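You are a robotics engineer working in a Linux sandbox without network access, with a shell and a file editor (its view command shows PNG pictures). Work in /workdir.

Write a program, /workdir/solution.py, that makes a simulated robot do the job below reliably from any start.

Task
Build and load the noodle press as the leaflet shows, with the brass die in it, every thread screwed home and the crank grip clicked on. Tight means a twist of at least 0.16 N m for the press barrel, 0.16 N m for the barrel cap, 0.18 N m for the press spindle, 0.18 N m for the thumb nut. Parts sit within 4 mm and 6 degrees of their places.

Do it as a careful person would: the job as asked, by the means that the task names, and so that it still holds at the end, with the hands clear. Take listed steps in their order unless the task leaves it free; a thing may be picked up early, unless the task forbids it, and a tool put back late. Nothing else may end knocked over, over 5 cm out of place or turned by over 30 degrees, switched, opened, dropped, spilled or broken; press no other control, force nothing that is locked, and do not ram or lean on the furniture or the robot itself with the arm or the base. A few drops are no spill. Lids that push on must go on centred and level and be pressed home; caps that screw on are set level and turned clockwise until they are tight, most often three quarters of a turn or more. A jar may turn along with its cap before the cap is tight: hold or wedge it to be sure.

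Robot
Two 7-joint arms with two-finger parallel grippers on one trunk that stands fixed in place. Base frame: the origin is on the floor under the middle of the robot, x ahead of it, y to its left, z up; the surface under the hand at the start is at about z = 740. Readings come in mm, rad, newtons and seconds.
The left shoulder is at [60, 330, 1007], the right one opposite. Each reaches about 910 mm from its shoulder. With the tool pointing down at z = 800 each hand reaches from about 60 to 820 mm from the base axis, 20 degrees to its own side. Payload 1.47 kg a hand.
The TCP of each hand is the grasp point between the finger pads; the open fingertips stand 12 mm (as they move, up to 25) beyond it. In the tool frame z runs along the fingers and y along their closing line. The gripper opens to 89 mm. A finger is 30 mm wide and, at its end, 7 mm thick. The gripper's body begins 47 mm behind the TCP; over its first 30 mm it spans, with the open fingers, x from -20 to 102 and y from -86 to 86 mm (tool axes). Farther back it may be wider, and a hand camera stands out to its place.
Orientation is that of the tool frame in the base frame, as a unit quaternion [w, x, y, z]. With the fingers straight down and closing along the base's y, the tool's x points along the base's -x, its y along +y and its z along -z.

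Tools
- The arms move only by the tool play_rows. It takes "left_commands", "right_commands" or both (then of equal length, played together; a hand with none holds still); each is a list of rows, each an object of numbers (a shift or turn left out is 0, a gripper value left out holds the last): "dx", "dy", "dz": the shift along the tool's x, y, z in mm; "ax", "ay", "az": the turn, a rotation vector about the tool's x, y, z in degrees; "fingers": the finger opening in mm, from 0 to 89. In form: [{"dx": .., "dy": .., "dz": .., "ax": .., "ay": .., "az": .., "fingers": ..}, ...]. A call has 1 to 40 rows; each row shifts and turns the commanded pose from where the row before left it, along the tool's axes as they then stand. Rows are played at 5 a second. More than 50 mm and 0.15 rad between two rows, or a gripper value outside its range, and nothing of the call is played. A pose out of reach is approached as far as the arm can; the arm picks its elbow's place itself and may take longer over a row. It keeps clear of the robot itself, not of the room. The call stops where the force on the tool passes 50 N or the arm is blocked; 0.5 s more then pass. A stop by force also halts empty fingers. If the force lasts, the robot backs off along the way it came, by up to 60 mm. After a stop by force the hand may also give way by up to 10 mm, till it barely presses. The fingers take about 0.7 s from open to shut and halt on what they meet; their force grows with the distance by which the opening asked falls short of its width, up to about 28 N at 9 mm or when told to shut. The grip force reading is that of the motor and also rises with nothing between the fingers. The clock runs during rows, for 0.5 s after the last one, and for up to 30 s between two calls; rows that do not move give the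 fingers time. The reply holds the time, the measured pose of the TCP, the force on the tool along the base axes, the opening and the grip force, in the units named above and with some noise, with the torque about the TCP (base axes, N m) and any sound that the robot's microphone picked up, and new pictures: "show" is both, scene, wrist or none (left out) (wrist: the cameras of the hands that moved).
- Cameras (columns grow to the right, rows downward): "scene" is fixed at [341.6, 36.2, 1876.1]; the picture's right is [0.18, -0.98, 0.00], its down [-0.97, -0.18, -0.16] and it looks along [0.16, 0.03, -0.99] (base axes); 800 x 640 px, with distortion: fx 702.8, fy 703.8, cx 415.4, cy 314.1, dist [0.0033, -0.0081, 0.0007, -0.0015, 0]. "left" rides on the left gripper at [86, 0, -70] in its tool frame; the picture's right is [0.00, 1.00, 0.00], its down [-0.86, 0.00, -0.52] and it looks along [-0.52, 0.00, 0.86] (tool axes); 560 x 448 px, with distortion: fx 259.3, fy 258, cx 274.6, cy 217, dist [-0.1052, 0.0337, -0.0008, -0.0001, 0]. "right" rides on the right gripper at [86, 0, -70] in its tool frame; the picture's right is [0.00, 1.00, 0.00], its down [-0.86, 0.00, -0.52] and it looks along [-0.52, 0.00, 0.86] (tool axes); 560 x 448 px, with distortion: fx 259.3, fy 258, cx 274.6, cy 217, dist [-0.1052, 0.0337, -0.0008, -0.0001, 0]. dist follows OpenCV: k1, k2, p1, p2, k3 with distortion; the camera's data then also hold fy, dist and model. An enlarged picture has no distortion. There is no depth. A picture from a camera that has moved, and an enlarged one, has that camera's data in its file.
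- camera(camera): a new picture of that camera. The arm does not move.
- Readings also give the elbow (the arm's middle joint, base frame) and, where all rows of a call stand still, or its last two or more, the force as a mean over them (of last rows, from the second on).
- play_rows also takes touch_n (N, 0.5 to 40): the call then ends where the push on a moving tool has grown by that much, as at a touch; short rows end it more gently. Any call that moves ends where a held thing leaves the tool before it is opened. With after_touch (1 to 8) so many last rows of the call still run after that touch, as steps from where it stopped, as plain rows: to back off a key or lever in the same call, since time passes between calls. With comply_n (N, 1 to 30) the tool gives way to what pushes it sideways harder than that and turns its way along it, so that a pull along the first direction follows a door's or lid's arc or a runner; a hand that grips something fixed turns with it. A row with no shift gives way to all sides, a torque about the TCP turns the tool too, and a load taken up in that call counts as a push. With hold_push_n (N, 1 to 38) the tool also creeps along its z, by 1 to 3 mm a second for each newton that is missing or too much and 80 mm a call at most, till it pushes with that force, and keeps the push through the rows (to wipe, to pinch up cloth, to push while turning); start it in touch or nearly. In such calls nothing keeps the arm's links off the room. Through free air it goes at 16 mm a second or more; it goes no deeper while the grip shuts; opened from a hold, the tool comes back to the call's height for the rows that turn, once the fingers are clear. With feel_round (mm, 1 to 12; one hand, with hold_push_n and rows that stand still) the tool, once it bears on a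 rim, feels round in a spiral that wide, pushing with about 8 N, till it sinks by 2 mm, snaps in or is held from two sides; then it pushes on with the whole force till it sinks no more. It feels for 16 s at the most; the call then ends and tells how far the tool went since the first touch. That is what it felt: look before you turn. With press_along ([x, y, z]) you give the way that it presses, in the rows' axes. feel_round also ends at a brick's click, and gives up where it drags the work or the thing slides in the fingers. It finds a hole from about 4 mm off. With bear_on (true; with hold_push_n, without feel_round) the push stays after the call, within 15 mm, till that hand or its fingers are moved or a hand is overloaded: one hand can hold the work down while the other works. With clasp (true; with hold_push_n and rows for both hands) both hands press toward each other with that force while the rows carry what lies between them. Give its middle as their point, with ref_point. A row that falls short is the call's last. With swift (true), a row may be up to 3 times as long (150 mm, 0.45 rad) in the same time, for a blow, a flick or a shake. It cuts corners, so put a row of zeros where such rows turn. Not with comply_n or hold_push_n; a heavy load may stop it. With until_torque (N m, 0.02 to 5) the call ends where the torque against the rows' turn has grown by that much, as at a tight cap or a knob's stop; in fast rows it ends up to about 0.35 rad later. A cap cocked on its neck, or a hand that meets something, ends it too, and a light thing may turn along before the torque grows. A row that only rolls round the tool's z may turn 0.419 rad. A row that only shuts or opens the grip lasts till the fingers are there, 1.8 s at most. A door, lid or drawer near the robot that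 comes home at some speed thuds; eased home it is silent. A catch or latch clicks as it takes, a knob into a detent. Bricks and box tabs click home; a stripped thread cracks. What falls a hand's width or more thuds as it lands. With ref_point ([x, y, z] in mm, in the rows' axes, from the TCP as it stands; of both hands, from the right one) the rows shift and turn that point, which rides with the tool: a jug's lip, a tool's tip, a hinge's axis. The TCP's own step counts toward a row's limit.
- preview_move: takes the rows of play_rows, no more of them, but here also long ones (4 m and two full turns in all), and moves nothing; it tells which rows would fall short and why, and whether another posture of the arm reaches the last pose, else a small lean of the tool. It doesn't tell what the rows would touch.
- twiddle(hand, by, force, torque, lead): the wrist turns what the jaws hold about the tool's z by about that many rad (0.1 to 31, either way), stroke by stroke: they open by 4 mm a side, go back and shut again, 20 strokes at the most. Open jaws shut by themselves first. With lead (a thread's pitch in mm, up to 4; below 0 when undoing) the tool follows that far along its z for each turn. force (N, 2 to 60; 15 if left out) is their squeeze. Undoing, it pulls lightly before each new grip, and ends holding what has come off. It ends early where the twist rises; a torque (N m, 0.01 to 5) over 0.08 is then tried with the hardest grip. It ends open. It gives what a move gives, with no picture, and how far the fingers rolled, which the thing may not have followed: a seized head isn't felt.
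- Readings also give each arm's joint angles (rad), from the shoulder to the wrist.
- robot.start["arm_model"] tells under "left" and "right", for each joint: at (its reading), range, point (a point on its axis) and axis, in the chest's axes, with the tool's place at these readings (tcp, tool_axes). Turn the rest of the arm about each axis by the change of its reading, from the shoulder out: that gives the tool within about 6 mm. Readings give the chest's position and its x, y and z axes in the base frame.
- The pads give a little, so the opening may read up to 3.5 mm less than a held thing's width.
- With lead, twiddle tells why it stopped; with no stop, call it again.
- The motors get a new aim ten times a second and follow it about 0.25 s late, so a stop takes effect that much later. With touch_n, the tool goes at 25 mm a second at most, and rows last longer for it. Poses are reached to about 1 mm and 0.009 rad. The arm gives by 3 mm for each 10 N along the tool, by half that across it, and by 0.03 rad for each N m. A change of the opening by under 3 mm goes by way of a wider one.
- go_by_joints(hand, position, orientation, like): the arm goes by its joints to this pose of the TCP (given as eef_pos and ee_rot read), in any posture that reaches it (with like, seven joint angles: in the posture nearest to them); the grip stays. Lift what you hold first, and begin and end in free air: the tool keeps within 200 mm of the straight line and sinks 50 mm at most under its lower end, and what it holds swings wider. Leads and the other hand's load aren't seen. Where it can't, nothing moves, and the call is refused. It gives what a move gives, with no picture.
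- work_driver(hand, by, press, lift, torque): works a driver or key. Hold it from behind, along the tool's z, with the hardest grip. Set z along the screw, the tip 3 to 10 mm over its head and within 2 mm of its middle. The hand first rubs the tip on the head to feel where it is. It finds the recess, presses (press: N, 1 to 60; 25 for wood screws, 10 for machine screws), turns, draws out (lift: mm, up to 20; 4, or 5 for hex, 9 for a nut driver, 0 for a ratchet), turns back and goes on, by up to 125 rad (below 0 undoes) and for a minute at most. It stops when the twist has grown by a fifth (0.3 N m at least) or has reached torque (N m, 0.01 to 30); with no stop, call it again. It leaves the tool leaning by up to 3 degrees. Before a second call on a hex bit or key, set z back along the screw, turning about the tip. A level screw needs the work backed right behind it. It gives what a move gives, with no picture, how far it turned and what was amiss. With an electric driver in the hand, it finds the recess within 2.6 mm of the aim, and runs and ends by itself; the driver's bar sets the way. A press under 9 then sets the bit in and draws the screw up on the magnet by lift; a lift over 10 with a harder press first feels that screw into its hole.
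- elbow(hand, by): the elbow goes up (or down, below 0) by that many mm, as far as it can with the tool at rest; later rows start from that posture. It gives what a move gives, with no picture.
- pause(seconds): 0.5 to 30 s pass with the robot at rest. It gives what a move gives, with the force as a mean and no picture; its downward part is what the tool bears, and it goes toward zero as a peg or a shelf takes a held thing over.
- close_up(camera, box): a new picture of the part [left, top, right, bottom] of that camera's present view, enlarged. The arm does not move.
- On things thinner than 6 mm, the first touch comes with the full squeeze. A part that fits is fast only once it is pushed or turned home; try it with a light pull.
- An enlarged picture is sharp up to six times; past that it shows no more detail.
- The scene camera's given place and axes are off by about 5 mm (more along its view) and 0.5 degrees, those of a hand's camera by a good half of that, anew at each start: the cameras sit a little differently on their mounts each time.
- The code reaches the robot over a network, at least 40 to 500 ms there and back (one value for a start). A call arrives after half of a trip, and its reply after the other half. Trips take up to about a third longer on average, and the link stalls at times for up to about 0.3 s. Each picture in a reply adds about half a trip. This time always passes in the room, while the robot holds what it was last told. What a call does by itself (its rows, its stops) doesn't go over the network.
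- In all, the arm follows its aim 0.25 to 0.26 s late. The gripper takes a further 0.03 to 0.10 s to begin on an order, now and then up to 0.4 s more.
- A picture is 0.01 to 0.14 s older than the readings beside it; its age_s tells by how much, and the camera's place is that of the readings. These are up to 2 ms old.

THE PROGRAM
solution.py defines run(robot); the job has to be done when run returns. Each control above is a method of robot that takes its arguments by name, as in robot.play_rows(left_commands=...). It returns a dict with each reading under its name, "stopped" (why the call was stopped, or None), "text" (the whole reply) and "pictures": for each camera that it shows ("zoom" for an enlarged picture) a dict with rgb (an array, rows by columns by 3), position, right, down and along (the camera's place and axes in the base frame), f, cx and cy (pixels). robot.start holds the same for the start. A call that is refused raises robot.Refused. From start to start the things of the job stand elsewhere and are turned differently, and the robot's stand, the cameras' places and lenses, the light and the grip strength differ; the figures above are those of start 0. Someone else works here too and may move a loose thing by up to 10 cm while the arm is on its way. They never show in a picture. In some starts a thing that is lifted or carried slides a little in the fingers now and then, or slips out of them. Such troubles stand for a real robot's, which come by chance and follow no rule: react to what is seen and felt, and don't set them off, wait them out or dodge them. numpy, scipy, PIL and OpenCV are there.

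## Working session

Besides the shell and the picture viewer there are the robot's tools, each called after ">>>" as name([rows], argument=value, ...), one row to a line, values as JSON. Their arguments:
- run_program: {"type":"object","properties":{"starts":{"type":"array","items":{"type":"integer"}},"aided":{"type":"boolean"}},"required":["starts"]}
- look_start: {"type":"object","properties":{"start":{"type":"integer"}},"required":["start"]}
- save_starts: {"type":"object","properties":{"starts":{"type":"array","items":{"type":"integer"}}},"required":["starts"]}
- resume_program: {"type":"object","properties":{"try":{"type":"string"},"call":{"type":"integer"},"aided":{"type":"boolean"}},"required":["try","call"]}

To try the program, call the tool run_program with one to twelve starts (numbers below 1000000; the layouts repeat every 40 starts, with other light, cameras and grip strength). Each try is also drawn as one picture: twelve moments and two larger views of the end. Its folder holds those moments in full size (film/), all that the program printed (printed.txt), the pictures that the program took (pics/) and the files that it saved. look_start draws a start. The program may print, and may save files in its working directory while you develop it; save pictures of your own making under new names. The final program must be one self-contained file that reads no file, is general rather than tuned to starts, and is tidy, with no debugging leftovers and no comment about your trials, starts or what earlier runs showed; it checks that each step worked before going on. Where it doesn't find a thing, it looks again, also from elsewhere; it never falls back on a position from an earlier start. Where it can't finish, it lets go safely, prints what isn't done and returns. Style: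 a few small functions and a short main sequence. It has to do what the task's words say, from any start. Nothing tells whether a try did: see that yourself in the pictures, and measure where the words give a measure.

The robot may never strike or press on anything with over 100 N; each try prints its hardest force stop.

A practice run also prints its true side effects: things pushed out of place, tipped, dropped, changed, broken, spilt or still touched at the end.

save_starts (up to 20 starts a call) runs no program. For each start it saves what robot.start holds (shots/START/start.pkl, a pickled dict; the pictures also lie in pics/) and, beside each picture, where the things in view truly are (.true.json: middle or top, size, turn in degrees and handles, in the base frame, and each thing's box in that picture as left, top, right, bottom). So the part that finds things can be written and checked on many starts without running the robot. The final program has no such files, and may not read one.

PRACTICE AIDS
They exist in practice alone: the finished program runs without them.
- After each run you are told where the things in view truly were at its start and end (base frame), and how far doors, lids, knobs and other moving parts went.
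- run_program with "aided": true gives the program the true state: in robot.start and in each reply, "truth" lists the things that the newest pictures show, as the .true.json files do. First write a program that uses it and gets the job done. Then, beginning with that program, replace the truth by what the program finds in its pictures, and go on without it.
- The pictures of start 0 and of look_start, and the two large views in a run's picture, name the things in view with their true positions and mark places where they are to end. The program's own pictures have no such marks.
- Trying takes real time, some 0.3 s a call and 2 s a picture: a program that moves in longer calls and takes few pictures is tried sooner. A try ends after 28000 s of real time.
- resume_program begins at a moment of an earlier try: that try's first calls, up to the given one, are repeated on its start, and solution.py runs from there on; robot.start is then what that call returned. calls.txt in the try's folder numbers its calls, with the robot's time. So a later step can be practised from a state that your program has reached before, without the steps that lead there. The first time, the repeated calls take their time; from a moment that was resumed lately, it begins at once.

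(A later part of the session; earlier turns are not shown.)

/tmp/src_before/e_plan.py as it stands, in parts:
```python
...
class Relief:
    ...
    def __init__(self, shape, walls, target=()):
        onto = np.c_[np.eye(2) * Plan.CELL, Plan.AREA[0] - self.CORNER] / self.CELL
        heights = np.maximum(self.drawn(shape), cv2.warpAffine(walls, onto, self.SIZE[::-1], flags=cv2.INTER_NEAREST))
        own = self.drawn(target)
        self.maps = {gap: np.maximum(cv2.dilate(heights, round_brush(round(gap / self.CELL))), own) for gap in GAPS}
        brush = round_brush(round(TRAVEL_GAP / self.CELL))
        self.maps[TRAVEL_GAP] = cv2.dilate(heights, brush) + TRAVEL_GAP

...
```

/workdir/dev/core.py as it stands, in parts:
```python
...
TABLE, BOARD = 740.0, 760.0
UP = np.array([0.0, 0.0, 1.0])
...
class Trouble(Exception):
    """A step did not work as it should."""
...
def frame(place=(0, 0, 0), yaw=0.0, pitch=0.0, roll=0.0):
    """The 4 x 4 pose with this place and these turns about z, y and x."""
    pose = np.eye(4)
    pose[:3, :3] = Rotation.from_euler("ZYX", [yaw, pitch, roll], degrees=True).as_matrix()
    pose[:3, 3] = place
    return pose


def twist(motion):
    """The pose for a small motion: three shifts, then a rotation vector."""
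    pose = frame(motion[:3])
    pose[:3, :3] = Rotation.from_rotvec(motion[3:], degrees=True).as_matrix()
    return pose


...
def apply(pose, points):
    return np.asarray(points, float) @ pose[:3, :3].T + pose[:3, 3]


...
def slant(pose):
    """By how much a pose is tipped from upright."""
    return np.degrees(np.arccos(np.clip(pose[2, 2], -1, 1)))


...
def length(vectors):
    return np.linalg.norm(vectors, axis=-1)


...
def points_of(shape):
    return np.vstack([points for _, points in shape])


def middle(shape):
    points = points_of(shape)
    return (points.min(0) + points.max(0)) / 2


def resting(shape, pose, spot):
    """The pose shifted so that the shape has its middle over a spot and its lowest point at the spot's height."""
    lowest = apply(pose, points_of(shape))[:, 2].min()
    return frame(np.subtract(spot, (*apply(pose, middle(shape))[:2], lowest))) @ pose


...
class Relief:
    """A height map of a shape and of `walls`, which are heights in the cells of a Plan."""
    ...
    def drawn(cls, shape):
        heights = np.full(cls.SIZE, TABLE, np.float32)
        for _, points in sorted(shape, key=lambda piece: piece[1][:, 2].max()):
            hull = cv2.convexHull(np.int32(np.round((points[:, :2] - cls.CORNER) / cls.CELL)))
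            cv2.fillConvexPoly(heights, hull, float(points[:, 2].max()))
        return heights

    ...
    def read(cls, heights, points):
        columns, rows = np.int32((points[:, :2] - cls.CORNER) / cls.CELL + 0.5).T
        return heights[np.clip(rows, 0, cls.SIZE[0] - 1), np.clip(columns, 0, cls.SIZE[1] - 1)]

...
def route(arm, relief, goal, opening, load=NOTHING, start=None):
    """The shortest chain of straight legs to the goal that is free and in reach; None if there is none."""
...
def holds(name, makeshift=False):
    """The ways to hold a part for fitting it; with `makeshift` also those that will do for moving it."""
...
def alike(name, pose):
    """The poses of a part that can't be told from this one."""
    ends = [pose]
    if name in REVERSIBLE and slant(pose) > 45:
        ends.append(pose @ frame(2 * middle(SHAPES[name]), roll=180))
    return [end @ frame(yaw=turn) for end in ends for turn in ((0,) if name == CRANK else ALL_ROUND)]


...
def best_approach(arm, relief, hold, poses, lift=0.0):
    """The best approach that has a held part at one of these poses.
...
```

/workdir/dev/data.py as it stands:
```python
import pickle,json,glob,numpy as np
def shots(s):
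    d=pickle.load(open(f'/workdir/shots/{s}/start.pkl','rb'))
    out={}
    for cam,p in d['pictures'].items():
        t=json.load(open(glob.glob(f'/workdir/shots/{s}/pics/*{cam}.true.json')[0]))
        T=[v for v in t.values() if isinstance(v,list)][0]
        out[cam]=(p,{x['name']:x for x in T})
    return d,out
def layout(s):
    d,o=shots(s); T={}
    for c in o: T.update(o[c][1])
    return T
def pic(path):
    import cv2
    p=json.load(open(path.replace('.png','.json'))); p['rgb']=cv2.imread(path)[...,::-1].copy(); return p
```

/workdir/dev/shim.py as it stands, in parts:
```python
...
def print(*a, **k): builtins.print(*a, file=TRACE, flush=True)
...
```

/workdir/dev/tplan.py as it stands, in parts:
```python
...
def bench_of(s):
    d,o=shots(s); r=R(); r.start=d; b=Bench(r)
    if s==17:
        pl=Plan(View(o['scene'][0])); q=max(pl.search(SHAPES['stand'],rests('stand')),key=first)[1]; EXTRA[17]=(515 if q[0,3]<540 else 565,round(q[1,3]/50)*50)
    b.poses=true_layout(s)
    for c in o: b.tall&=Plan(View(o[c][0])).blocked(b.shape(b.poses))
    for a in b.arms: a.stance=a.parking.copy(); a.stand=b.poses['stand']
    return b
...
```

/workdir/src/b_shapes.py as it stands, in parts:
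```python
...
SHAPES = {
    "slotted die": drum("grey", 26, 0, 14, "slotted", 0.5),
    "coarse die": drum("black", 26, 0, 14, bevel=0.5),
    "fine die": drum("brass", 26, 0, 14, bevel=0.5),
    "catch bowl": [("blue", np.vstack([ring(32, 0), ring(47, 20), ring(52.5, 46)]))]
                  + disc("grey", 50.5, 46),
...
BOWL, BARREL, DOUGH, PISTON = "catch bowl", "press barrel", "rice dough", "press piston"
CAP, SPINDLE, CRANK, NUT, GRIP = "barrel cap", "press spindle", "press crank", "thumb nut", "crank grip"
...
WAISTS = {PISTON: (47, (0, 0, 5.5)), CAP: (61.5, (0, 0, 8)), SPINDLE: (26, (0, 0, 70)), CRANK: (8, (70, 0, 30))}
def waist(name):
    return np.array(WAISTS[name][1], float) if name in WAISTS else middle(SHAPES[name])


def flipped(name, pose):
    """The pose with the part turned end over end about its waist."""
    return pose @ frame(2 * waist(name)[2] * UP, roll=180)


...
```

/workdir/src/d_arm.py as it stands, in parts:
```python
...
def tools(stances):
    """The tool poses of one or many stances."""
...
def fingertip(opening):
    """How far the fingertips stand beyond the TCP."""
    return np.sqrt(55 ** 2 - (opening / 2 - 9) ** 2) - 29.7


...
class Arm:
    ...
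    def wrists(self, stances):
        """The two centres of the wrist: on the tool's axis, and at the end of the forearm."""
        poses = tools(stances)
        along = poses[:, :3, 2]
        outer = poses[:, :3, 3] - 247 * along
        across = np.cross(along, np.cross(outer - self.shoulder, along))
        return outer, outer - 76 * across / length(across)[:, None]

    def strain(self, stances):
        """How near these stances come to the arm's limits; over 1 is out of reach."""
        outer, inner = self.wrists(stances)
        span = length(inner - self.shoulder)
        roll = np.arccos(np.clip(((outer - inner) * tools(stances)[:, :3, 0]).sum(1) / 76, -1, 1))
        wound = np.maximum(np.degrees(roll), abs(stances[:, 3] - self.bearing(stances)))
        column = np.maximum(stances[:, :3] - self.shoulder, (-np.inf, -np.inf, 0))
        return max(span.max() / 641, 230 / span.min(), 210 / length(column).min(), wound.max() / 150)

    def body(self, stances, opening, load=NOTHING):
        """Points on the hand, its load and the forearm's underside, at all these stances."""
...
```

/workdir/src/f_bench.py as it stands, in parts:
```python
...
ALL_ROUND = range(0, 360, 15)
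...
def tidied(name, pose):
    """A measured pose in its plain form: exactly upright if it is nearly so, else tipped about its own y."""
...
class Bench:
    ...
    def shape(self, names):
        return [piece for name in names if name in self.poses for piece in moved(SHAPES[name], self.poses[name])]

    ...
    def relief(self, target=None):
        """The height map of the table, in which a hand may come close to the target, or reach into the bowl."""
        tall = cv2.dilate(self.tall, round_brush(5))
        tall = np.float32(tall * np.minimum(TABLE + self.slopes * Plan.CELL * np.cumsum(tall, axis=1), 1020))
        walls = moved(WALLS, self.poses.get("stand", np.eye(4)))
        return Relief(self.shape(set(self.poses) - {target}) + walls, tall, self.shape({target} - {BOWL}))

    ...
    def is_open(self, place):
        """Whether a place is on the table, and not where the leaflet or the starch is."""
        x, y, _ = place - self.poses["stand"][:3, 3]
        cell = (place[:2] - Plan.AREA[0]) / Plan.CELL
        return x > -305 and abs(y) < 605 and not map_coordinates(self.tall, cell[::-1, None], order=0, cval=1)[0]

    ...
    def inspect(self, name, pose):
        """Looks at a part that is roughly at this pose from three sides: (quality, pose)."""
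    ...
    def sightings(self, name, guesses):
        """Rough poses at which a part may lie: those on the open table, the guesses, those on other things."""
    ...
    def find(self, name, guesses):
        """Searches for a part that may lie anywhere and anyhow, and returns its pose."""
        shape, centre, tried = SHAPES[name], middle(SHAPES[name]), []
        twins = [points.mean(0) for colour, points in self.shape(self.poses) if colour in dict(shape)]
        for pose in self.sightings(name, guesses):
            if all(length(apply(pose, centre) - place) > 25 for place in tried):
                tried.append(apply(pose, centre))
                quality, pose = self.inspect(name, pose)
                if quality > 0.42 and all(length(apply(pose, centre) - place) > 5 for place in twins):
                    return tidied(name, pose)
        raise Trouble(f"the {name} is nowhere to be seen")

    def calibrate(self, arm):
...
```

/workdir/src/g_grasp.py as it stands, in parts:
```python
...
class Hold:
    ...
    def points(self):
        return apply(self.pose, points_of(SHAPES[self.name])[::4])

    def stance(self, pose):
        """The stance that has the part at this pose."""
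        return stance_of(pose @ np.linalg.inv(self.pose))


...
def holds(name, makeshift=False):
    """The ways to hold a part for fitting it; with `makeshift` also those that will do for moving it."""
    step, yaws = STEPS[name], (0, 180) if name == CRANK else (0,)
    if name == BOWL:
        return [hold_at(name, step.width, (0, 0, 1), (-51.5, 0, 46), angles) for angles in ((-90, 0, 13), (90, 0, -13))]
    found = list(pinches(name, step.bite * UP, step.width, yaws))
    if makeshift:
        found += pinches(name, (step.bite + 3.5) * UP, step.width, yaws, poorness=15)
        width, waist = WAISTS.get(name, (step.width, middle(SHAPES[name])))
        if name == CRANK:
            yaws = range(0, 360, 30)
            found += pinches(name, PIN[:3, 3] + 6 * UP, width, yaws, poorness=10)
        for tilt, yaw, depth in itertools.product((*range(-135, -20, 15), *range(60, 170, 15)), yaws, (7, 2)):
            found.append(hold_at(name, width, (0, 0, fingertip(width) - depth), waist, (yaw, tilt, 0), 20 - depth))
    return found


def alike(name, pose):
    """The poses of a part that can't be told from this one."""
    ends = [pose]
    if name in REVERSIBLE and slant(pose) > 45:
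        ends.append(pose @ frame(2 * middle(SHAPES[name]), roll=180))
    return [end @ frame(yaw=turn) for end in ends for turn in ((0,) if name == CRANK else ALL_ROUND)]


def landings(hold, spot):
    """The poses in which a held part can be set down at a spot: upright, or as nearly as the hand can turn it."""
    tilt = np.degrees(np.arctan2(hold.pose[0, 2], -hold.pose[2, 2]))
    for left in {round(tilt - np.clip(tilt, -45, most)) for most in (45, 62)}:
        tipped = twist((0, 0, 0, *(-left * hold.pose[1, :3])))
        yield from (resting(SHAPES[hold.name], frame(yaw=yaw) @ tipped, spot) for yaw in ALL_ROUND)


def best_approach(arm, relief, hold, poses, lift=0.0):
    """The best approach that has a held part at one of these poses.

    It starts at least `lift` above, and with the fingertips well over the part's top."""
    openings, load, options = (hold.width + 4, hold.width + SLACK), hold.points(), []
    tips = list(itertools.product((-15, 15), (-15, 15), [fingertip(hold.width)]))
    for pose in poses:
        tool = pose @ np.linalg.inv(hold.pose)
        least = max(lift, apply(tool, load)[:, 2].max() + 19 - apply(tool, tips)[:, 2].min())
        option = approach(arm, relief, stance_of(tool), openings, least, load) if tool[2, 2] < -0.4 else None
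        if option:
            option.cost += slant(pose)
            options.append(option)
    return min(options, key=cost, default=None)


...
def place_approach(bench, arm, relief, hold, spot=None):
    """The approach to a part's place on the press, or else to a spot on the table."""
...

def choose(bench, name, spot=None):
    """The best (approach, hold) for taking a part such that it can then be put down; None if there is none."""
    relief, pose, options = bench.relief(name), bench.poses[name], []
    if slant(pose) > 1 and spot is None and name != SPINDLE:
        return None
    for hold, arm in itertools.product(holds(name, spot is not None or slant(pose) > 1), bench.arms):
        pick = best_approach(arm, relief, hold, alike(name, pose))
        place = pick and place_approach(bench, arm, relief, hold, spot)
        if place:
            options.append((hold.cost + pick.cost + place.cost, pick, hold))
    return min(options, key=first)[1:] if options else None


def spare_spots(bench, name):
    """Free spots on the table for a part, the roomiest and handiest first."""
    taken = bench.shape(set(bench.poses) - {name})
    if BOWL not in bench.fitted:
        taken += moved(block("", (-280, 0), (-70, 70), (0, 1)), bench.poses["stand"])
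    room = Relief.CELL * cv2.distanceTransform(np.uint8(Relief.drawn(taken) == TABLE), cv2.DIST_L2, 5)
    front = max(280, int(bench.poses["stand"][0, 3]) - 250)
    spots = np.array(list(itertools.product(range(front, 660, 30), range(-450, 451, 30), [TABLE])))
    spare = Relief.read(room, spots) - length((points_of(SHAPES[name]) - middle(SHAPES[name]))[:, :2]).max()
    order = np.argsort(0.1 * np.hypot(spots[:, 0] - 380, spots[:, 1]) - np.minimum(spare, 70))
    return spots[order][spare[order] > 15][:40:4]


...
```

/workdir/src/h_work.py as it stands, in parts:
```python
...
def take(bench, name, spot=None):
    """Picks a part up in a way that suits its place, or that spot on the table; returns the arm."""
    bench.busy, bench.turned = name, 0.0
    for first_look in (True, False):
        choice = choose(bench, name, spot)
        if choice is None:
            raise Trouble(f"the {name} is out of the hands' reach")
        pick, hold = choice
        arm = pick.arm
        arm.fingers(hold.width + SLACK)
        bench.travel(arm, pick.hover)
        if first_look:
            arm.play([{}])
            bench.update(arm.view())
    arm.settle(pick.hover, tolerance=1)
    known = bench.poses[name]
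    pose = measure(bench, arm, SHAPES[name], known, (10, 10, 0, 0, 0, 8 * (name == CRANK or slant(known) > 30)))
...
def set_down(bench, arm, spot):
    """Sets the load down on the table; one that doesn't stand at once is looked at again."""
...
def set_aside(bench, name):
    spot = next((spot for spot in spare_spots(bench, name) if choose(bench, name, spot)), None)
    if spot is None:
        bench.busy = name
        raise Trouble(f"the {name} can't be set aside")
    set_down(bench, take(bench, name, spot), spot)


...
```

```bash
cd /workdir; export OMP_NUM_THREADS=1; python - <<'EOF'
def sub(path, old, new, count=1):
    s = open(path).read()
    assert s.count(old) == count, (path, old, s.count(old))
    open(path, 'w').write(s.replace(old, new))
sub('src/f_bench.py', '''        shape, centre, tried = SHAPES[name], middle(SHAPES[name]), []
        twins = [points.mean(0) for colour, points in self.shape(self.poses) if colour in dict(shape)]
        for pose in self.sightings(name, guesses):
            if all(length(apply(pose, centre) - place) > 25 for place in tried):
                tried.append(apply(pose, centre))
                quality, pose = self.inspect(name, pose)
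                if quality > 0.42 and all(length(apply(pose, centre) - place) > 5 for place in twins):
                    return tidied(name, pose)
        raise Trouble(f"the {name} is nowhere to be seen")
''', '''        centre, tried, best = middle(SHAPES[name]), [], (0.0, None)
        twins = [points.mean(0) for colour, points in self.shape(self.poses) if colour in dict(SHAPES[name])]
        for pose in self.sightings(name, guesses):
            if all(length(apply(pose, centre) - place) > 25 for place in tried):
                tried.append(apply(pose, centre))
                quality, pose = self.inspect(name, pose)
                place = apply(pose, centre)
                if self.is_open(place) and all(length(place - twin) > 5 for twin in twins):
                    best = max(best, (quality, pose), key=first)
                if best[0] > 0.42:
                    break
        if best[0] < 0.34:
            raise Trouble(f"the {name} is nowhere to be seen")
        return tidied(name, best[1])
''')
sub('src/g_grasp.py', '''    """The poses in which a held part can be set down at a spot: upright, or as nearly as the hand can turn it."""
    tilt = np.degrees(np.arctan2(hold.pose[0, 2], -hold.pose[2, 2]))
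    for left in {round(tilt - np.clip(tilt, -45, most)) for most in (45, 62)}:
        tipped = twist((0, 0, 0, *(-left * hold.pose[1, :3])))
        yield from (resting(SHAPES[hold.name], frame(yaw=yaw) @ tipped, spot) for yaw in ALL_ROUND)
''', '''    """The poses in which a held part can be let go at a spot: upright, or as nearly as the hand can turn it.

    To turn a part right over, the hand has to stay a little above the table."""
    tilt = round(np.degrees(np.arctan2(hold.pose[0, 2], -hold.pose[2, 2])))
    limits = [(-65, 65, 0), (-65, 65, 45)] if abs(tilt) > 105 else [(-45, 45, 0), (-45, 62, 0)]
    for left, height in {(tilt - np.clip(tilt, least, most), height) for least, most, height in limits}:
        tipped = twist((0, 0, 0, *(-left * hold.pose[1, :3])))
        yield from (resting(SHAPES[hold.name], frame(yaw=yaw) @ tipped, spot + height * UP) for yaw in ALL_ROUND)
''')
sub('src/g_grasp.py', '''        width, waist = WAISTS.get(name, (step.width, middle(SHAPES[name])))
''', '''        width = WAISTS[name][0] if name in WAISTS else step.width
''')
sub('src/g_grasp.py', "fingertip(width) - depth), waist, (yaw", "fingertip(width) - depth), waist(name), (yaw")
sub('src/g_grasp.py', "ends.append(pose @ frame(2 * middle(SHAPES[name]), roll=180))", "ends.append(flipped(name, pose))")
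sub('src/g_grasp.py', "            option.cost += slant(pose)\n", "            option.cost += slant(pose) + 0.01 * pose[2, 3]\n")
sub('src/d_arm.py', '''        column = np.maximum(stances[:, :3] - self.shoulder, (-np.inf, -np.inf, 0))
        return max(span.max() / 641, 230 / span.min(), 210 / length(column).min(), wound.max() / 150)
''', '''        column = np.maximum(stances[:, :3] - self.shoulder, (-np.inf, -np.inf, 0))
        bend = length(np.cross(outer - self.shoulder, poses[:, :3, 2])) / length(outer - self.shoulder)
        return max(span.max() / 641, 230 / span.min(), 210 / length(column).min(), wound.max() / 150, 0.45 / bend.min())
''')
sub('src/d_arm.py', '''        outer, inner = self.wrists(stances)
        span = length(inner - self.shoulder)
        roll = np.arccos(np.clip(((outer - inner) * tools(stances)[:, :3, 0]).sum(1) / 76, -1, 1))
''', '''        poses, (outer, inner) = tools(stances), self.wrists(stances)
        span = length(inner - self.shoulder)
        roll = np.arccos(np.clip(((outer - inner) * poses[:, :3, 0]).sum(1) / 76, -1, 1))
''')
EOF
bash dev/build.sh; cd dev; cat > tfall.py <<'EOF'
"""offline: can fallen parts be stood up?"""
from tplan import *
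import random
k=int(sys.argv[1]); random.seed(k)
for s in eval(sys.argv[2]):
    b=bench_of(s); base=dict(b.poses)
    for a in b.arms: a.stance=a.parking.copy()
    for n,roll in eval(sys.argv[3]):
        b.poses=dict(base); del b.poses[n]
        room_=2*cv2.distanceTransform(np.uint8(Relief.drawn(b.shape(b.poses)) == TABLE), cv2.DIST_L2, 5)
        while True:
            p=np.array([random.uniform(300,760),random.uniform(-450,450),740])
            if Relief.read(room_,p[None])[0]>length(points_of(SHAPES[n])-middle(SHAPES[n])).max()*0.9 and b.is_open(p): break
        b.poses[n]=tidied(n,resting(SHAPES[n],frame(yaw=random.uniform(0,360),roll=roll),p)); t=time.time()
        spot=None; ch=choose(b,n) if n==SPINDLE else None
        if ch is None:
            for spot in spare_spots(b,n):
                ch=choose(b,n,spot)
                if ch: break
        if not ch: print(s,n,roll,p[:2],'NONE',round(time.time()-t),flush=True); continue
        pick,hold=ch; del b.poses[n]; place=place_approach(b,pick.arm,b.relief(),hold,spot); P=tools(place.stance)@hold.pose
        w=route(pick.arm,b.relief(),place.hover,hold.width,hold.points(),pick.hover)
        print(s,n,roll,p[:2],pick.arm.side,'pick',pick.stance[3:]+.01,'place',place.stance+.01,'slant %.0f low %.0f'%(slant(P),apply(P,points_of(SHAPES[n]))[:,2].min()-740),'' if w else 'NOWAY',round(time.time()-t),flush=True)
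EOF
(python tfall.py 0 "[0,2,4]" "[(CAP,180),(CAP,148),(PISTON,128),(BARREL,95),(DOUGH,90),(SPINDLE,84),(GRIP,90),(NUT,90),(CRANK,100),(CRANK,180)]" >/tmp/f0 & python tfall.py 1 "[1,3,5]" "[(CAP,180),(CAP,148),(PISTON,128),(BARREL,95),(DOUGH,90),(SPINDLE,84),(GRIP,90),(NUT,90),(CRANK,100),(CRANK,180)]" > /tmp/f1; wait); sort -k2,4 /tmp/f0 /tmp/f1
```

```text
0 barrel cap 148 [346. -59.] right pick [-50.  58.   0.] place [ 290. -110.  777.   45.  -45.    0.] slant 45 low 0  2
1 barrel cap 148 [507. 136.] right pick [194.   2.   0.] place [264. 284. 779.  45.  65.   0.] slant 85 low 0  1
2 barrel cap 148 [338. 102.] right pick [ 85. -43.   0.] place [ 331. -112.  773.  -30.   62.    0.] slant 43 low 0  4
3 barrel cap 148 [627. 393.] left pick [-118.   28.    0.] place [299. 341. 822.  30. -65.   0.] slant 55 low 45  2
4 barrel cap 148 [ 731. -429.] right pick [ 63. -13.   0.] place [ 324. -111.  777.  -30.   65.    0.] slant 70 low 0  2
5 barrel cap 148 [392.   4.] right pick [ 85. -43.   0.] place [336. 104. 773.  75.  62.   0.] slant 43 low 0  5
0 barrel cap 180 [718. 435.] left pick [-53.  60.   0.] place [ 268. -132.  820. -135.  -65.    0.] slant 55 low 45  2
1 barrel cap 180 [362. 313.] left pick [-85.  60.   0.] place [295. 309. 820.  30. -65.   0.] slant 55 low 45  3
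2 barrel cap 180 [758. 375.] left pick [-74.  60.   0.] place [ 333. -132.  820. -135.  -65.    0.] slant 55 low 45  2
3 barrel cap 180 [ 356. -151.] left pick [35. 60.  0.] place [295. 339. 820.  30. -65.   0.] slant 55 low 45  3
4 barrel cap 180 [ 357. -260.] left pick [-87.  60.   0.] place [ 328. -132.  820. -135.  -65.    0.] slant 55 low 45  4
5 barrel cap 180 [672.  17.] left pick [-98.  60.   0.] place [345. 103. 820. -75. -65.   0.] slant 55 low 45  3
0 crank grip 90 [ 337. -162.] right pick [ 93. -30.   0.] place [ 353. -110.  773.  -30.   60.    0.] slant 0 low 0  3
1 crank grip 90 [312.  37.] left pick [-112.    0.    0.] place [516. 196. 771. -75.  62.   0.] slant 28 low 0  2
2 crank grip 90 [719.  31.] left pick [-25.  30.   0.] place [ 311. -106.  779. -105.  -45.    0.] slant 15 low 0  1
3 crank grip 90 [531. 434.] left pick [ 7. 30.  0.] place [ 272.  166.  779. -120.  -45.    0.] slant 15 low -0  1
4 crank grip 90 [609. 420.] NONE 7
5 crank grip 90 [ 648. -225.] NONE 8
0 press barrel 95 [483. 292.] left pick [-29.  20.   0.] place [ 275. -129.  814. -120.  -45.    0.] slant 30 low 0  1
1 press barrel 95 [499. 236.] left pick [-89. -35.   0.] place [395. 347. 803. -75.  60.   0.] slant 0 low 0  3
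2 press barrel 95 [ 636. -345.] right pick [-11. -20.   0.] place [ 299. -111.  809.  -30.   62.    0.] slant 13 low 0  2
3 press barrel 95 [ 571. -419.] NONE 5
4 press barrel 95 [383.   3.] left pick [-76. -35.   0.] place [ 328. -138.  803.  -45.   60.    0.] slant 0 low 0  2
5 press barrel 95 [667. 267.] left pick [24. 35.  0.] place [347. 138. 814. -60. -45.   0.] slant 15 low 0  2
0 press crank 100 [ 387. -282.] NONE 6
1 press crank 100 [ 433. -431.] NONE 5
2 press crank 100 [470. 432.] NONE 6
3 press crank 100 [ 740. -445.] NONE 4
4 press crank 100 [ 503. -293.] NONE 6
5 press crank 100 [ 311. -102.] NONE 5
0 press crank 180 [571. 405.] NONE 7
1 press crank 180 [386. 443.] NONE 6
2 press crank 180 [310. 415.] NONE 6
3 press crank 180 [677. 348.] NONE 7
4 press crank 180 [464. 304.] NONE 6
5 press crank 180 [396.  95.] NONE 8
0 press piston 128 [720. 420.] NONE 5
1 press piston 128 [ 343. -424.] right pick [-149.   37.    0.] place [263. 283. 771.  45.  65.   0.] slant 100 low 0  1
2 press piston 128 [590. 311.] left pick [-2.  7.  0.] place [294. -78. 771. -30.  65.   0.] slant 70 low 0  2
3 press piston 128 [682. 153.] left pick [19. 37.  0.] place [ 319. -249.  773.  -45.   65.    0.] slant 100 low 0  1
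4 press piston 128 [ 347. -216.] left pick [-10.  37.   0.] place [332. -92. 773. -75.  65.   0.] slant 100 low 0  1
5 press piston 128 [ 313. -243.] right pick [-26. -23.   0.] place [333.  95. 770.  75.  62.   0.] slant 43 low 0  3
0 press spindle 84 [745. 273.] left pick [71.  6.  0.] place [ 368. -112.  813.  -75.   62.    0.] slant 28 low 0  3
1 press spindle 84 [735. 361.] left pick [-79. -24.   0.] place [ 504.  -39. 1041.  -45.   60.    0.] slant 0 low 222  1
2 press spindle 84 [ 621. -409.] right pick [117. -24.   0.] place [ 554.   89. 1041.   45.   60.    0.] slant 0 low 222  1
3 press spindle 84 [624. 435.] left pick [124. -24.   0.] place [ 504.  -89. 1041.  -45.   60.    0.] slant 0 low 222  1
4 press spindle 84 [686. 377.] left pick [-29.  -9.   0.] place [ 367. -108.  818.  -75.   62.    0.] slant 13 low 0  4
5 press spindle 84 [ 338. -435.] right pick [-85. -24.   0.] place [ 498.  -60. 1044.   30.   60.    0.] slant 0 low 222  1
0 rice dough 90 [301.  -6.] NONE 13
1 rice dough 90 [505. 199.] NONE 12
2 rice dough 90 [ 675. -359.] right pick [-37.   0.   0.] place [302. -83. 783. -30.  62.   0.] slant 28 low 0  2
3 rice dough 90 [667. -77.] left pick [-28.  30.   0.] place [286. 220. 785.  60. -45.   0.] slant 15 low 0  3
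4 rice dough 90 [346. 439.] NONE 13
5 rice dough 90 [417. 308.] NONE 13
0 thumb nut 90 [ 729. -352.] NONE 11
1 thumb nut 90 [ 494. -424.] NONE 11
2 thumb nut 90 [312. 121.] NONE 14
3 thumb nut 90 [407.  12.] NONE 14
4 thumb nut 90 [611. 311.] NONE 13
5 thumb nut 90 [426. 190.] right pick [74. 15.  0.] place [334. 109. 769.  60.  45.   0.] slant 60 low 0  3
```

```bash
cd /workdir/dev; export OMP_NUM_THREADS=1; cat > tfall2.py <<'EOF'
from tplan import *
s=3; b=bench_of(s); base=dict(b.poses)
for n,roll,p in ((NUT,90,(400,-250,740)),(DOUGH,90,(420,400,740)),(CRANK,100,(420,400,740)),(GRIP,90,(420,400,740))):
  for yaw in (0,60):
    b.poses=dict(base); b.poses[n]=tidied(n,resting(SHAPES[n],frame(yaw=yaw,roll=roll),p)); rel=b.relief(n); spot=spare_spots(b,n)[0]
    print(n,yaw,spot)
    for h in holds(n,True):
        pk=[best_approach(a,rel,h,alike(n,b.poses[n])) for a in b.arms]
        if any(pk):
            pl=[place_approach(b,a,rel,h,spot) for a in b.arms]
            print('  hold tilt',round(np.degrees(np.arctan2(h.pose[0, 2], -h.pose[2, 2]))),h.cost,[x and (round(x.cost),x.stance[3:]) for x in pk],[x and (round(x.cost),x.stance[3:]) for x in pl])
EOF
python tfall2.py
```

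```text
thumb nut 0 [280. 210. 740.]
thumb nut 60 [280. 210. 740.]
rice dough 0 [280. 210. 740.]
  hold tilt -120 13 [(119, array([ 90., -30.,   0.])), None] [(99, array([ 60., -65.,   0.])), (99, array([165., -65.,   0.]))]
  hold tilt -120 18 [(118, array([ 90., -30.,   0.])), None] [(99, array([ 60., -65.,   0.])), (99, array([165., -65.,   0.]))]
  hold tilt -105 13 [(113, array([ 90., -15.,   0.])), None] [(96, array([ 60., -45.,   0.])), (95, array([150., -45.,   0.]))]
  hold tilt -105 18 [(112, array([ 90., -15.,   0.])), None] [(95, array([ 60., -45.,   0.])), (95, array([150., -45.,   0.]))]
  hold tilt -90 13 [(106, array([90., -0.,  0.])), None] [(81, array([ 60., -45.,   0.])), (80, array([150., -45.,   0.]))]
  hold tilt -90 18 [(106, array([90., -0.,  0.])), None] [(80, array([ 60., -45.,   0.])), (80, array([150., -45.,   0.]))]
  hold tilt -75 13 [(113, array([90., 15.,  0.])), None] [(66, array([ 60., -45.,   0.])), (65, array([150., -45.,   0.]))]
  hold tilt -75 18 [(112, array([90., 15.,  0.])), None] [(65, array([ 60., -45.,   0.])), (65, array([150., -45.,   0.]))]
  hold tilt -60 13 [(119, array([90., 30.,  0.])), (120, array([90., 30.,  0.]))] [(51, array([ 60., -45.,   0.])), (50, array([150., -45.,  -0.]))]
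  hold tilt -60 18 [(119, array([90., 30.,  0.])), (120, array([90., 30.,  0.]))] [(50, array([ 60., -45.,   0.])), (50, array([150., -45.,  -0.]))]
  hold tilt -45 18 [(125, array([90., 45.,  0.])), (124, array([90., 45.,  0.]))] [(35, array([ 60., -45.,   0.])), (35, array([150., -45.,   0.]))]
  hold tilt 60 13 [(119, array([ 90., -30.,   0.])), None] [(44, array([60., 60.,  0.])), (39, array([45., 60.,  0.]))]
  hold tilt 60 18 [(118, array([ 90., -30.,   0.])), None] [(44, array([60., 60.,  0.])), (39, array([45., 60.,  0.]))]
  hold tilt 75 13 [(113, array([ 90., -15.,   0.])), None] [(58, array([60., 62.,  0.])), (53, array([45., 62.,  0.]))]
  hold tilt 75 18 [(112, array([ 90., -15.,   0.])), None] [(58, array([60., 62.,  0.])), (53, array([45., 62.,  0.]))]
  hold tilt 90 13 [(106, array([90., -0.,  0.])), None] [(73, array([60., 62.,  0.])), (68, array([45., 62.,  0.]))]
  hold tilt 90 18 [(106, array([90., -0.,  0.])), None] [(73, array([60., 62.,  0.])), (68, array([45., 62.,  0.]))]
  hold tilt 105 13 [(113, array([90., 15.,  0.])), None] [(88, array([60., 62.,  0.])), (83, array([45., 62.,  0.]))]
  hold tilt 105 18 [(112, array([90., 15.,  0.])), None] [(88, array([60., 62.,  0.])), (83, array([45., 62.,  0.]))]
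  hold tilt 120 13 [(119, array([90., 30.,  0.])), (120, array([90., 30.,  0.]))] [(99, array([-120.,   65.,    0.])), (96, array([45., 65.,  0.]))]
  hold tilt 120 18 [(119, array([90., 30.,  0.])), (120, array([90., 30.,  0.]))] [(99, array([-120.,   65.,    0.])), (96, array([45., 65.,  0.]))]
  hold tilt 135 18 [(125, array([90., 45.,  0.])), (124, array([90., 45.,  0.]))] [(114, array([-120.,   65.,    0.])), (111, array([45., 65.,  0.]))]
rice dough 60 [280. 210. 740.]
  hold tilt -120 18 [(117, array([-30., -30.,   0.])), None] [(99, array([ 60., -65.,   0.])), (99, array([165., -65.,   0.]))]
  hold tilt -105 13 [(111, array([-30., -15.,   0.])), None] [(96, array([ 60., -45.,   0.])), (95, array([150., -45.,   0.]))]
  hold tilt -90 13 [(105, array([-30.,   0.,   0.])), None] [(81, array([ 60., -45.,   0.])), (80, array([150., -45.,   0.]))]
  hold tilt -90 18 [(105, array([-30.,   0.,   0.])), None] [(80, array([ 60., -45.,   0.])), (80, array([150., -45.,   0.]))]
  hold tilt -75 13 [(112, array([-30.,  15.,   0.])), None] [(66, array([ 60., -45.,   0.])), (65, array([150., -45.,   0.]))]
  hold tilt -60 18 [(123, array([150.,  30.,   0.])), None] [(50, array([ 60., -45.,   0.])), (50, array([150., -45.,  -0.]))]
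  hold tilt -45 13 [(129, array([150.,  45.,   0.])), None] [(36, array([ 60., -45.,   0.])), (35, array([150., -45.,   0.]))]
  hold tilt -45 18 [(129, array([150.,  45.,   0.])), None] [(35, array([ 60., -45.,   0.])), (35, array([150., -45.,   0.]))]
  hold tilt 60 18 [(117, array([-30., -30.,   0.])), None] [(44, array([60., 60.,  0.])), (39, array([45., 60.,  0.]))]
  hold tilt 75 13 [(111, array([-30., -15.,   0.])), None] [(58, array([60., 62.,  0.])), (53, array([45., 62.,  0.]))]
  hold tilt 90 13 [(105, array([-30.,  -0.,   0.])), None] [(73, array([60., 62.,  0.])), (68, array([45., 62.,  0.]))]
  hold tilt 90 18 [(105, array([-30.,  -0.,   0.])), None] [(73, array([60., 62.,  0.])), (68, array([45., 62.,  0.]))]
  hold tilt 105 13 [(112, array([-30.,  15.,   0.])), None] [(88, array([60., 62.,  0.])), (83, array([45., 62.,  0.]))]
  hold tilt 120 18 [(123, array([150.,  30.,   0.])), None] [(99, array([-120.,   65.,    0.])), (96, array([45., 65.,  0.]))]
  hold tilt 135 13 [(129, array([150.,  45.,   0.])), None] [(114, array([-120.,   65.,    0.])), (111, array([45., 65.,  0.]))]
  hold tilt 135 18 [(129, array([150.,  45.,   0.])), None] [(114, array([-120.,   65.,    0.])), (111, array([45., 65.,  0.]))]
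press crank 0 [280. 360. 740.]
  hold tilt -90 18 [(120, array([90., 10.,  0.])), None] [(77, array([ 15., -45.,   0.])), (81, array([-60., -45.,   0.]))]
  hold tilt 90 18 [(121, array([-90., -10.,   0.])), None] [(71, array([-120.,   62.,    0.])), (67, array([45., 62.,  0.]))]
press crank 60 [280. 360. 740.]
crank grip 0 [280. 180. 740.]
crank grip 60 [280. 180. 740.]
  hold tilt -75 18 [(116, array([150.,  15.,   0.])), None] [(72, array([-120.,  -45.,    0.])), (64, array([135., -45.,   0.]))]
  hold tilt -60 18 [(123, array([150.,  30.,   0.])), None] [(56, array([-120.,  -45.,    0.])), (49, array([135., -45.,   0.]))]
  hold tilt 60 18 [(117, array([-30., -30.,   0.])), None] [(41, array([45., 60.,  0.])), (39, array([45., 60.,  0.]))]
  hold tilt 75 18 [(111, array([-30., -15.,   0.])), None] [(54, array([45., 62.,  0.])), (53, array([45., 62.,  0.]))]
```

```bash
cd /workdir; export OMP_NUM_THREADS=1; python - <<'EOF'
def sub(path, old, new, count=1):
    s = open(path).read()
    assert s.count(old) == count, (path, old, s.count(old))
    open(path, 'w').write(s.replace(old, new))
sub('src/e_plan.py', "        own = self.drawn(target)\n", "        own = cv2.erode(self.drawn(target), None)\n")
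sub('src/g_grasp.py', "option.cost += slant(pose) + 0.01 * pose[2, 3]", "option.cost += 3 * slant(pose) + 0.01 * pose[2, 3]")
sub('src/g_grasp.py', '''def choose(bench, name, spot=None):
    """The best (approach, hold) for taking a part such that it can then be put down; None if there is none."""
    relief, pose, options = bench.relief(name), bench.poses[name], []
    if slant(pose) > 1 and spot is None and name != SPINDLE:
        return None
    for hold, arm in itertools.product(holds(name, spot is not None or slant(pose) > 1), bench.arms):
        pick = best_approach(arm, relief, hold, alike(name, pose))
        place = pick and place_approach(bench, arm, relief, hold, spot)
        if place:
            options.append((hold.cost + pick.cost + place.cost, pick, hold))
    return min(options, key=first)[1:] if options else None
''', '''def choose(bench, name, spot=None):
    """The best (cost, approach, hold) for taking a part such that it can then be put down; None if there is none."""
    relief, pose, options = bench.relief(name), bench.poses[name], []
    if slant(pose) > 1 and spot is None and name != SPINDLE:
        return None
    for hold, arm in itertools.product(holds(name, spot is not None or slant(pose) > 1), bench.arms):
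        pick = best_approach(arm, relief, hold, alike(name, pose))
        place = pick and place_approach(bench, arm, relief, hold, spot)
        if place:
            options.append((hold.cost + pick.cost + place.cost, pick, hold))
    return min(options, key=first, default=None)
''')
sub('src/g_grasp.py', "return spots[order][spare[order] > 15][:40:4]", "return spots[order][spare[order] > 15][:48:6]")
sub('src/h_work.py', "        pick, hold = choice\n", "        _, pick, hold = choice\n")
sub('src/h_work.py', '''    spot = next((spot for spot in spare_spots(bench, name) if choose(bench, name, spot)), None)
    if spot is None:
        bench.busy = name
        raise Trouble(f"the {name} can't be set aside")
    set_down(bench, take(bench, name, spot), spot)
''', '''    choices = [(choose(bench, name, spot), spot) for spot in spare_spots(bench, name)]
    options = [(choice[0] + 2 * rank, spot) for rank, (choice, spot) in enumerate(choices) if choice]
    if not options:
        bench.busy = name
        raise Trouble(f"the {name} can't be set aside")
    _, spot = min(options, key=first)
    set_down(bench, take(bench, name, spot), spot)
''')
sub('dev/tplan.py', "pick,hold=ch;", "_,pick,hold=ch;")
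sub('dev/tfall.py', "pick,hold=ch;", "_,pick,hold=ch;")
sub('dev/tfall.py', '''            for spot in spare_spots(b,n):
                ch=choose(b,n,spot)
                if ch: break
''', '''            opts=[(c[0]+2*r,c,sp) for r,sp in enumerate(spare_spots(b,n)) if (c:=choose(b,n,sp))]
            if opts: _,ch,spot=min(opts,key=first)
''')
EOF
bash dev/build.sh; cd dev
(python tfall.py 0 "[0,2,4]" "[(CAP,180),(CAP,148),(PISTON,128),(BARREL,95),(DOUGH,90),(SPINDLE,84),(GRIP,90),(NUT,90),(CRANK,100),(CRANK,-100)]" >/tmp/f0 & python tfall.py 1 "[1,3,5]" "[(CAP,180),(CAP,148),(PISTON,128),(BARREL,95),(DOUGH,90),(SPINDLE,84),(GRIP,90),(NUT,90),(CRANK,100),(CRANK,-100)]" > /tmp/f1; wait); sort -k2,4 /tmp/f0 /tmp/f1
```

```text
Still running in the background as job /tmp/bash_jobs.1000/12a040ff6c2c (pid 6872).
```

```bash
cat /tmp/bash_jobs.1000/12a040ff6c2c/rc 2>/dev/null; sort -k2,4 /tmp/f0 /tmp/f1; cd /workdir; ls; ls src dev; wc -l src/*.py solution.py
```

```text
0 barrel cap 148 [346. -59.] right pick [130. -43.   0.] place [ 266. -112.  773.  -30.   62.    0.] slant 43 low 0  45
1 barrel cap 148 [507. 136.] left pick [ 5. 29. -9.] place [299. 311. 822.  30. -65.   0.] slant 55 low 45  23
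2 barrel cap 148 [338. 102.] right pick [ 85. -43.   0.] place [ 331. -112.  773.  -30.   62.    0.] slant 43 low 0  45
3 barrel cap 148 [627. 393.] left pick [-118.   28.    0.] place [295. 339. 820.  30. -65.   0.] slant 55 low 45  19
4 barrel cap 148 [ 731. -429.] right pick [ 72. -29.  -9.] place [ 325. -111.  775.  -30.   65.    0.] slant 55 low 0  18
5 barrel cap 148 [392.   4.] right pick [ 85. -43.   0.] place [336. 104. 773.  75.  62.   0.] slant 43 low 0  47
0 barrel cap 180 [718. 435.] left pick [-53.  60.   0.] place [ 268. -132.  820. -135.  -65.    0.] slant 55 low 45  25
1 barrel cap 180 [362. 313.] left pick [-85.  60.   0.] place [295. 309. 820.  30. -65.   0.] slant 55 low 45  35
2 barrel cap 180 [758. 375.] left pick [-74.  60.   0.] place [ 333. -132.  820. -135.  -65.    0.] slant 55 low 45  17
3 barrel cap 180 [ 356. -151.] left pick [35. 60.  0.] place [295. 339. 820.  30. -65.   0.] slant 55 low 45  26
4 barrel cap 180 [ 357. -260.] left pick [-42.  60.   0.] place [ 328. -132.  820. -135.  -65.    0.] slant 55 low 45  29
5 barrel cap 180 [672.  17.] left pick [-98.  60.   0.] place [345. 103. 820. -75. -65.   0.] slant 55 low 45  25
0 crank grip 90 [ 337. -162.] right pick [ 93. -30.   0.] place [ 353. -110.  773.  -30.   60.    0.] slant 0 low 0  20
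1 crank grip 90 [312.  37.] left pick [-108.  -14.   16.] place [515. 200. 773. -75.  62.   0.] slant 13 low 0  18
2 crank grip 90 [719.  31.] left pick [-25.  30.   0.] place [ 311. -106.  779. -105.  -45.    0.] slant 15 low 0  11
3 crank grip 90 [531. 434.] left pick [ 7. 30.  0.] place [296. 304. 779.  15. -45.   0.] slant 15 low 0  11
5 crank grip 90 [ 648. -225.] right pick [-51. -15.   0.] place [366. 104. 771.  75.  62.   0.] slant 13 low 0  18
0 press barrel 95 [483. 292.] left pick [-29.  20.   0.] place [ 275. -129.  814. -120.  -45.    0.] slant 30 low 0  11
1 press barrel 95 [499. 236.] left pick [-89. -35.   0.] place [395. 347. 803. -75.  60.   0.] slant 0 low 0  33
2 press barrel 95 [ 636. -345.] right pick [-11. -20.   0.] place [ 299. -111.  809.  -30.   62.    0.] slant 13 low 0  15
3 press barrel 95 [ 571. -419.] right pick [ -3. -35.   0.] place [325.  81. 803.  30.  60.   0.] slant 0 low 0  16
4 press barrel 95 [383.   3.] left pick [-76. -35.   0.] place [ 328. -138.  803.  -45.   60.    0.] slant 0 low 0  28
5 press barrel 95 [667. 267.] left pick [-156.  -20.    0.] place [ 344.  163.  806. -105.   62.    0.] slant 13 low 0  14
0 press crank -100 [571. 405.] left pick [-61.   5.   0.] place [ 245. -136.  780.  -45.   62.    0.] slant 43 low 0  7
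1 press crank -100 [386. 443.] left pick [ 40. -10.   0.] place [316. 375. 782. 135.  62.   0.] slant 28 low -0  6
2 press crank -100 [310. 415.] NONE 4
3 press crank -100 [677. 348.] NONE 4
5 press crank -100 [396.  95.] right pick [24.  5.  0.] place [371. 128. 780.  75.  62.   0.] slant 43 low -0  9
0 press crank 100 [ 387. -282.] left pick [-49.  10.   0.] place [ 243. -119.  785. -105.  -45.    0.] slant 45 low 0  6
1 press crank 100 [ 433. -431.] right pick [-148.  -10.    0.] place [244. 345. 782.  45.  62.   0.] slant 28 low 0  9
2 press crank 100 [470. 432.] left pick [-77. -10.   0.] place [320. -81. 782. -30.  62.   0.] slant 28 low 0  7
3 press crank 100 [ 740. -445.] right pick [12. 10.  0.] place [253. 334. 785. -60. -45.   0.] slant 45 low 0  4
5 press crank 100 [ 311. -102.] right pick [ 62. -10.   0.] place [304. 165. 782.  45.  62.   0.] slant 28 low 0  10
0 press piston 128 [720. 420.] left pick [ 82. -38. -15.] place [310. -96. 766. -90.  62.   0.] slant 28 low 0  21
1 press piston 128 [ 343. -424.] right pick [-145.  -23.  -13.] place [265. 285. 767.  45.  62.   0.] slant 43 low 0  24
2 press piston 128 [590. 311.] left pick [  5.  -9. -12.] place [295. -78. 769. -30.  65.   0.] slant 55 low 0  17
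3 press piston 128 [682. 153.] left pick [19.  7.  0.] place [ 320. -250.  773.  -45.   65.    0.] slant 70 low 0  18
4 press piston 128 [ 347. -216.] right pick [-10. -38.   0.] place [ 320. -108.  766.  -30.   62.    0.] slant 28 low 0  27
5 press piston 128 [ 313. -243.] right pick [-26. -23.   0.] place [333.  95. 770.  75.  62.   0.] slant 43 low 0  30
0 press spindle 84 [745. 273.] left pick [71. -9.  0.] place [ 366. -104.  820.  -75.   62.    0.] slant 13 low 0  23
1 press spindle 84 [735. 361.] left pick [-79. -24.   0.] place [ 504.  -39. 1041.  -45.   60.    0.] slant 0 low 222  1
2 press spindle 84 [ 621. -409.] right pick [117. -24.   0.] place [ 554.   89. 1041.   45.   60.    0.] slant 0 low 222  1
3 press spindle 84 [624. 435.] left pick [124. -24.   0.] place [ 504.  -89. 1041.  -45.   60.    0.] slant 0 low 222  1
4 press spindle 84 [686. 377.] left pick [-29.  -9.   0.] place [ 367. -108.  818.  -75.   62.    0.] slant 13 low 0  18
5 press spindle 84 [ 338. -435.] right pick [-85. -24.   0.] place [ 501.  -58. 1041.   30.   60.    0.] slant 0 low 222  2
0 rice dough 90 [301.  -6.] right pick [ 42. -30.   0.] place [ 327. -113.  777.  -30.   60.    0.] slant 0 low 0  65
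1 rice dough 90 [505. 199.] left pick [ -8. -30.   0.] place [ 330. -200.  777.  -45.   60.    0.] slant 0 low 0  44
2 rice dough 90 [ 675. -359.] right pick [-37.  60.   0.] place [323. -90. 783.   0. -30.   0.] slant 0 low 0  41
3 rice dough 90 [667. -77.] left pick [-28.  30.   0.] place [291. 363. 785.  15. -45.   0.] slant 15 low 0  31
4 rice dough 90 [346. 439.] left pick [-18. -30.   0.] place [ 336. -106.  777.  -75.   60.    0.] slant 0 low 0  32
5 rice dough 90 [417. 308.] left pick [-28. -15.   0.] place [327. 113. 780.  30.  62.   0.] slant 13 low 0  16
0 thumb nut 90 [ 729. -352.] right pick [108. -15.   0.] place [ 328. -108.  770.  -45.   45.    0.] slant 30 low 0  26
1 thumb nut 90 [ 494. -424.] right pick [-10. -15.   0.] place [276. 284. 770.  75.  45.   0.] slant 30 low 0  21
2 thumb nut 90 [312. 121.] left pick [-52. -15.   0.] place [307. -76. 770. -60.  45.   0.] slant 30 low 0  38
3 thumb nut 90 [407.  12.] left pick [-107.  -15.    0.] place [ 362. -256.  770.  -60.   45.    0.] slant 30 low 0  31
5 thumb nut 90 [426. 190.] right pick [ 74. -15.   0.] place [332. 106. 770.  60.  45.   0.] slant 30 low 0  43
dev
pics
runs
shots
solution.py
src
start0
dev:
build.sh
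cam7.npy
cam7left.npy
cam7right.npy
cases
cases.py
colstat.py
core.py
data.py
drops.py
e1.py
e2.py
explib.py
logs.py
meas.py
meas2.py
meas3.py
meas4.py
meas5.py
mont.py
mount7.npy
pr.sh
shim.py
show.py
t_black.py
t_hand.py
t_s.py
t_take.py
t_wall.py
t_wall2.py
tcal.py
tcal2.py
tdet.py
tdet2.py
tfall.py
tfall2.py
tloc.py
tloc2.py
tplan.py
vcol.py
vloc.py
x1.py
x2.py
x3.py
x4.py

src:
a_head.py
b_shapes.py
c_vision.py
d_arm.py
e_plan.py
f_bench.py
g_grasp.py
h_work.py
   108 src/a_head.py
    78 src/b_shapes.py
   272 src/c_vision.py
   221 src/d_arm.py
   105 src/e_plan.py
   238 src/f_bench.py
   162 src/g_grasp.py
   418 src/h_work.py
  1602 solution.py
  3204 total
```

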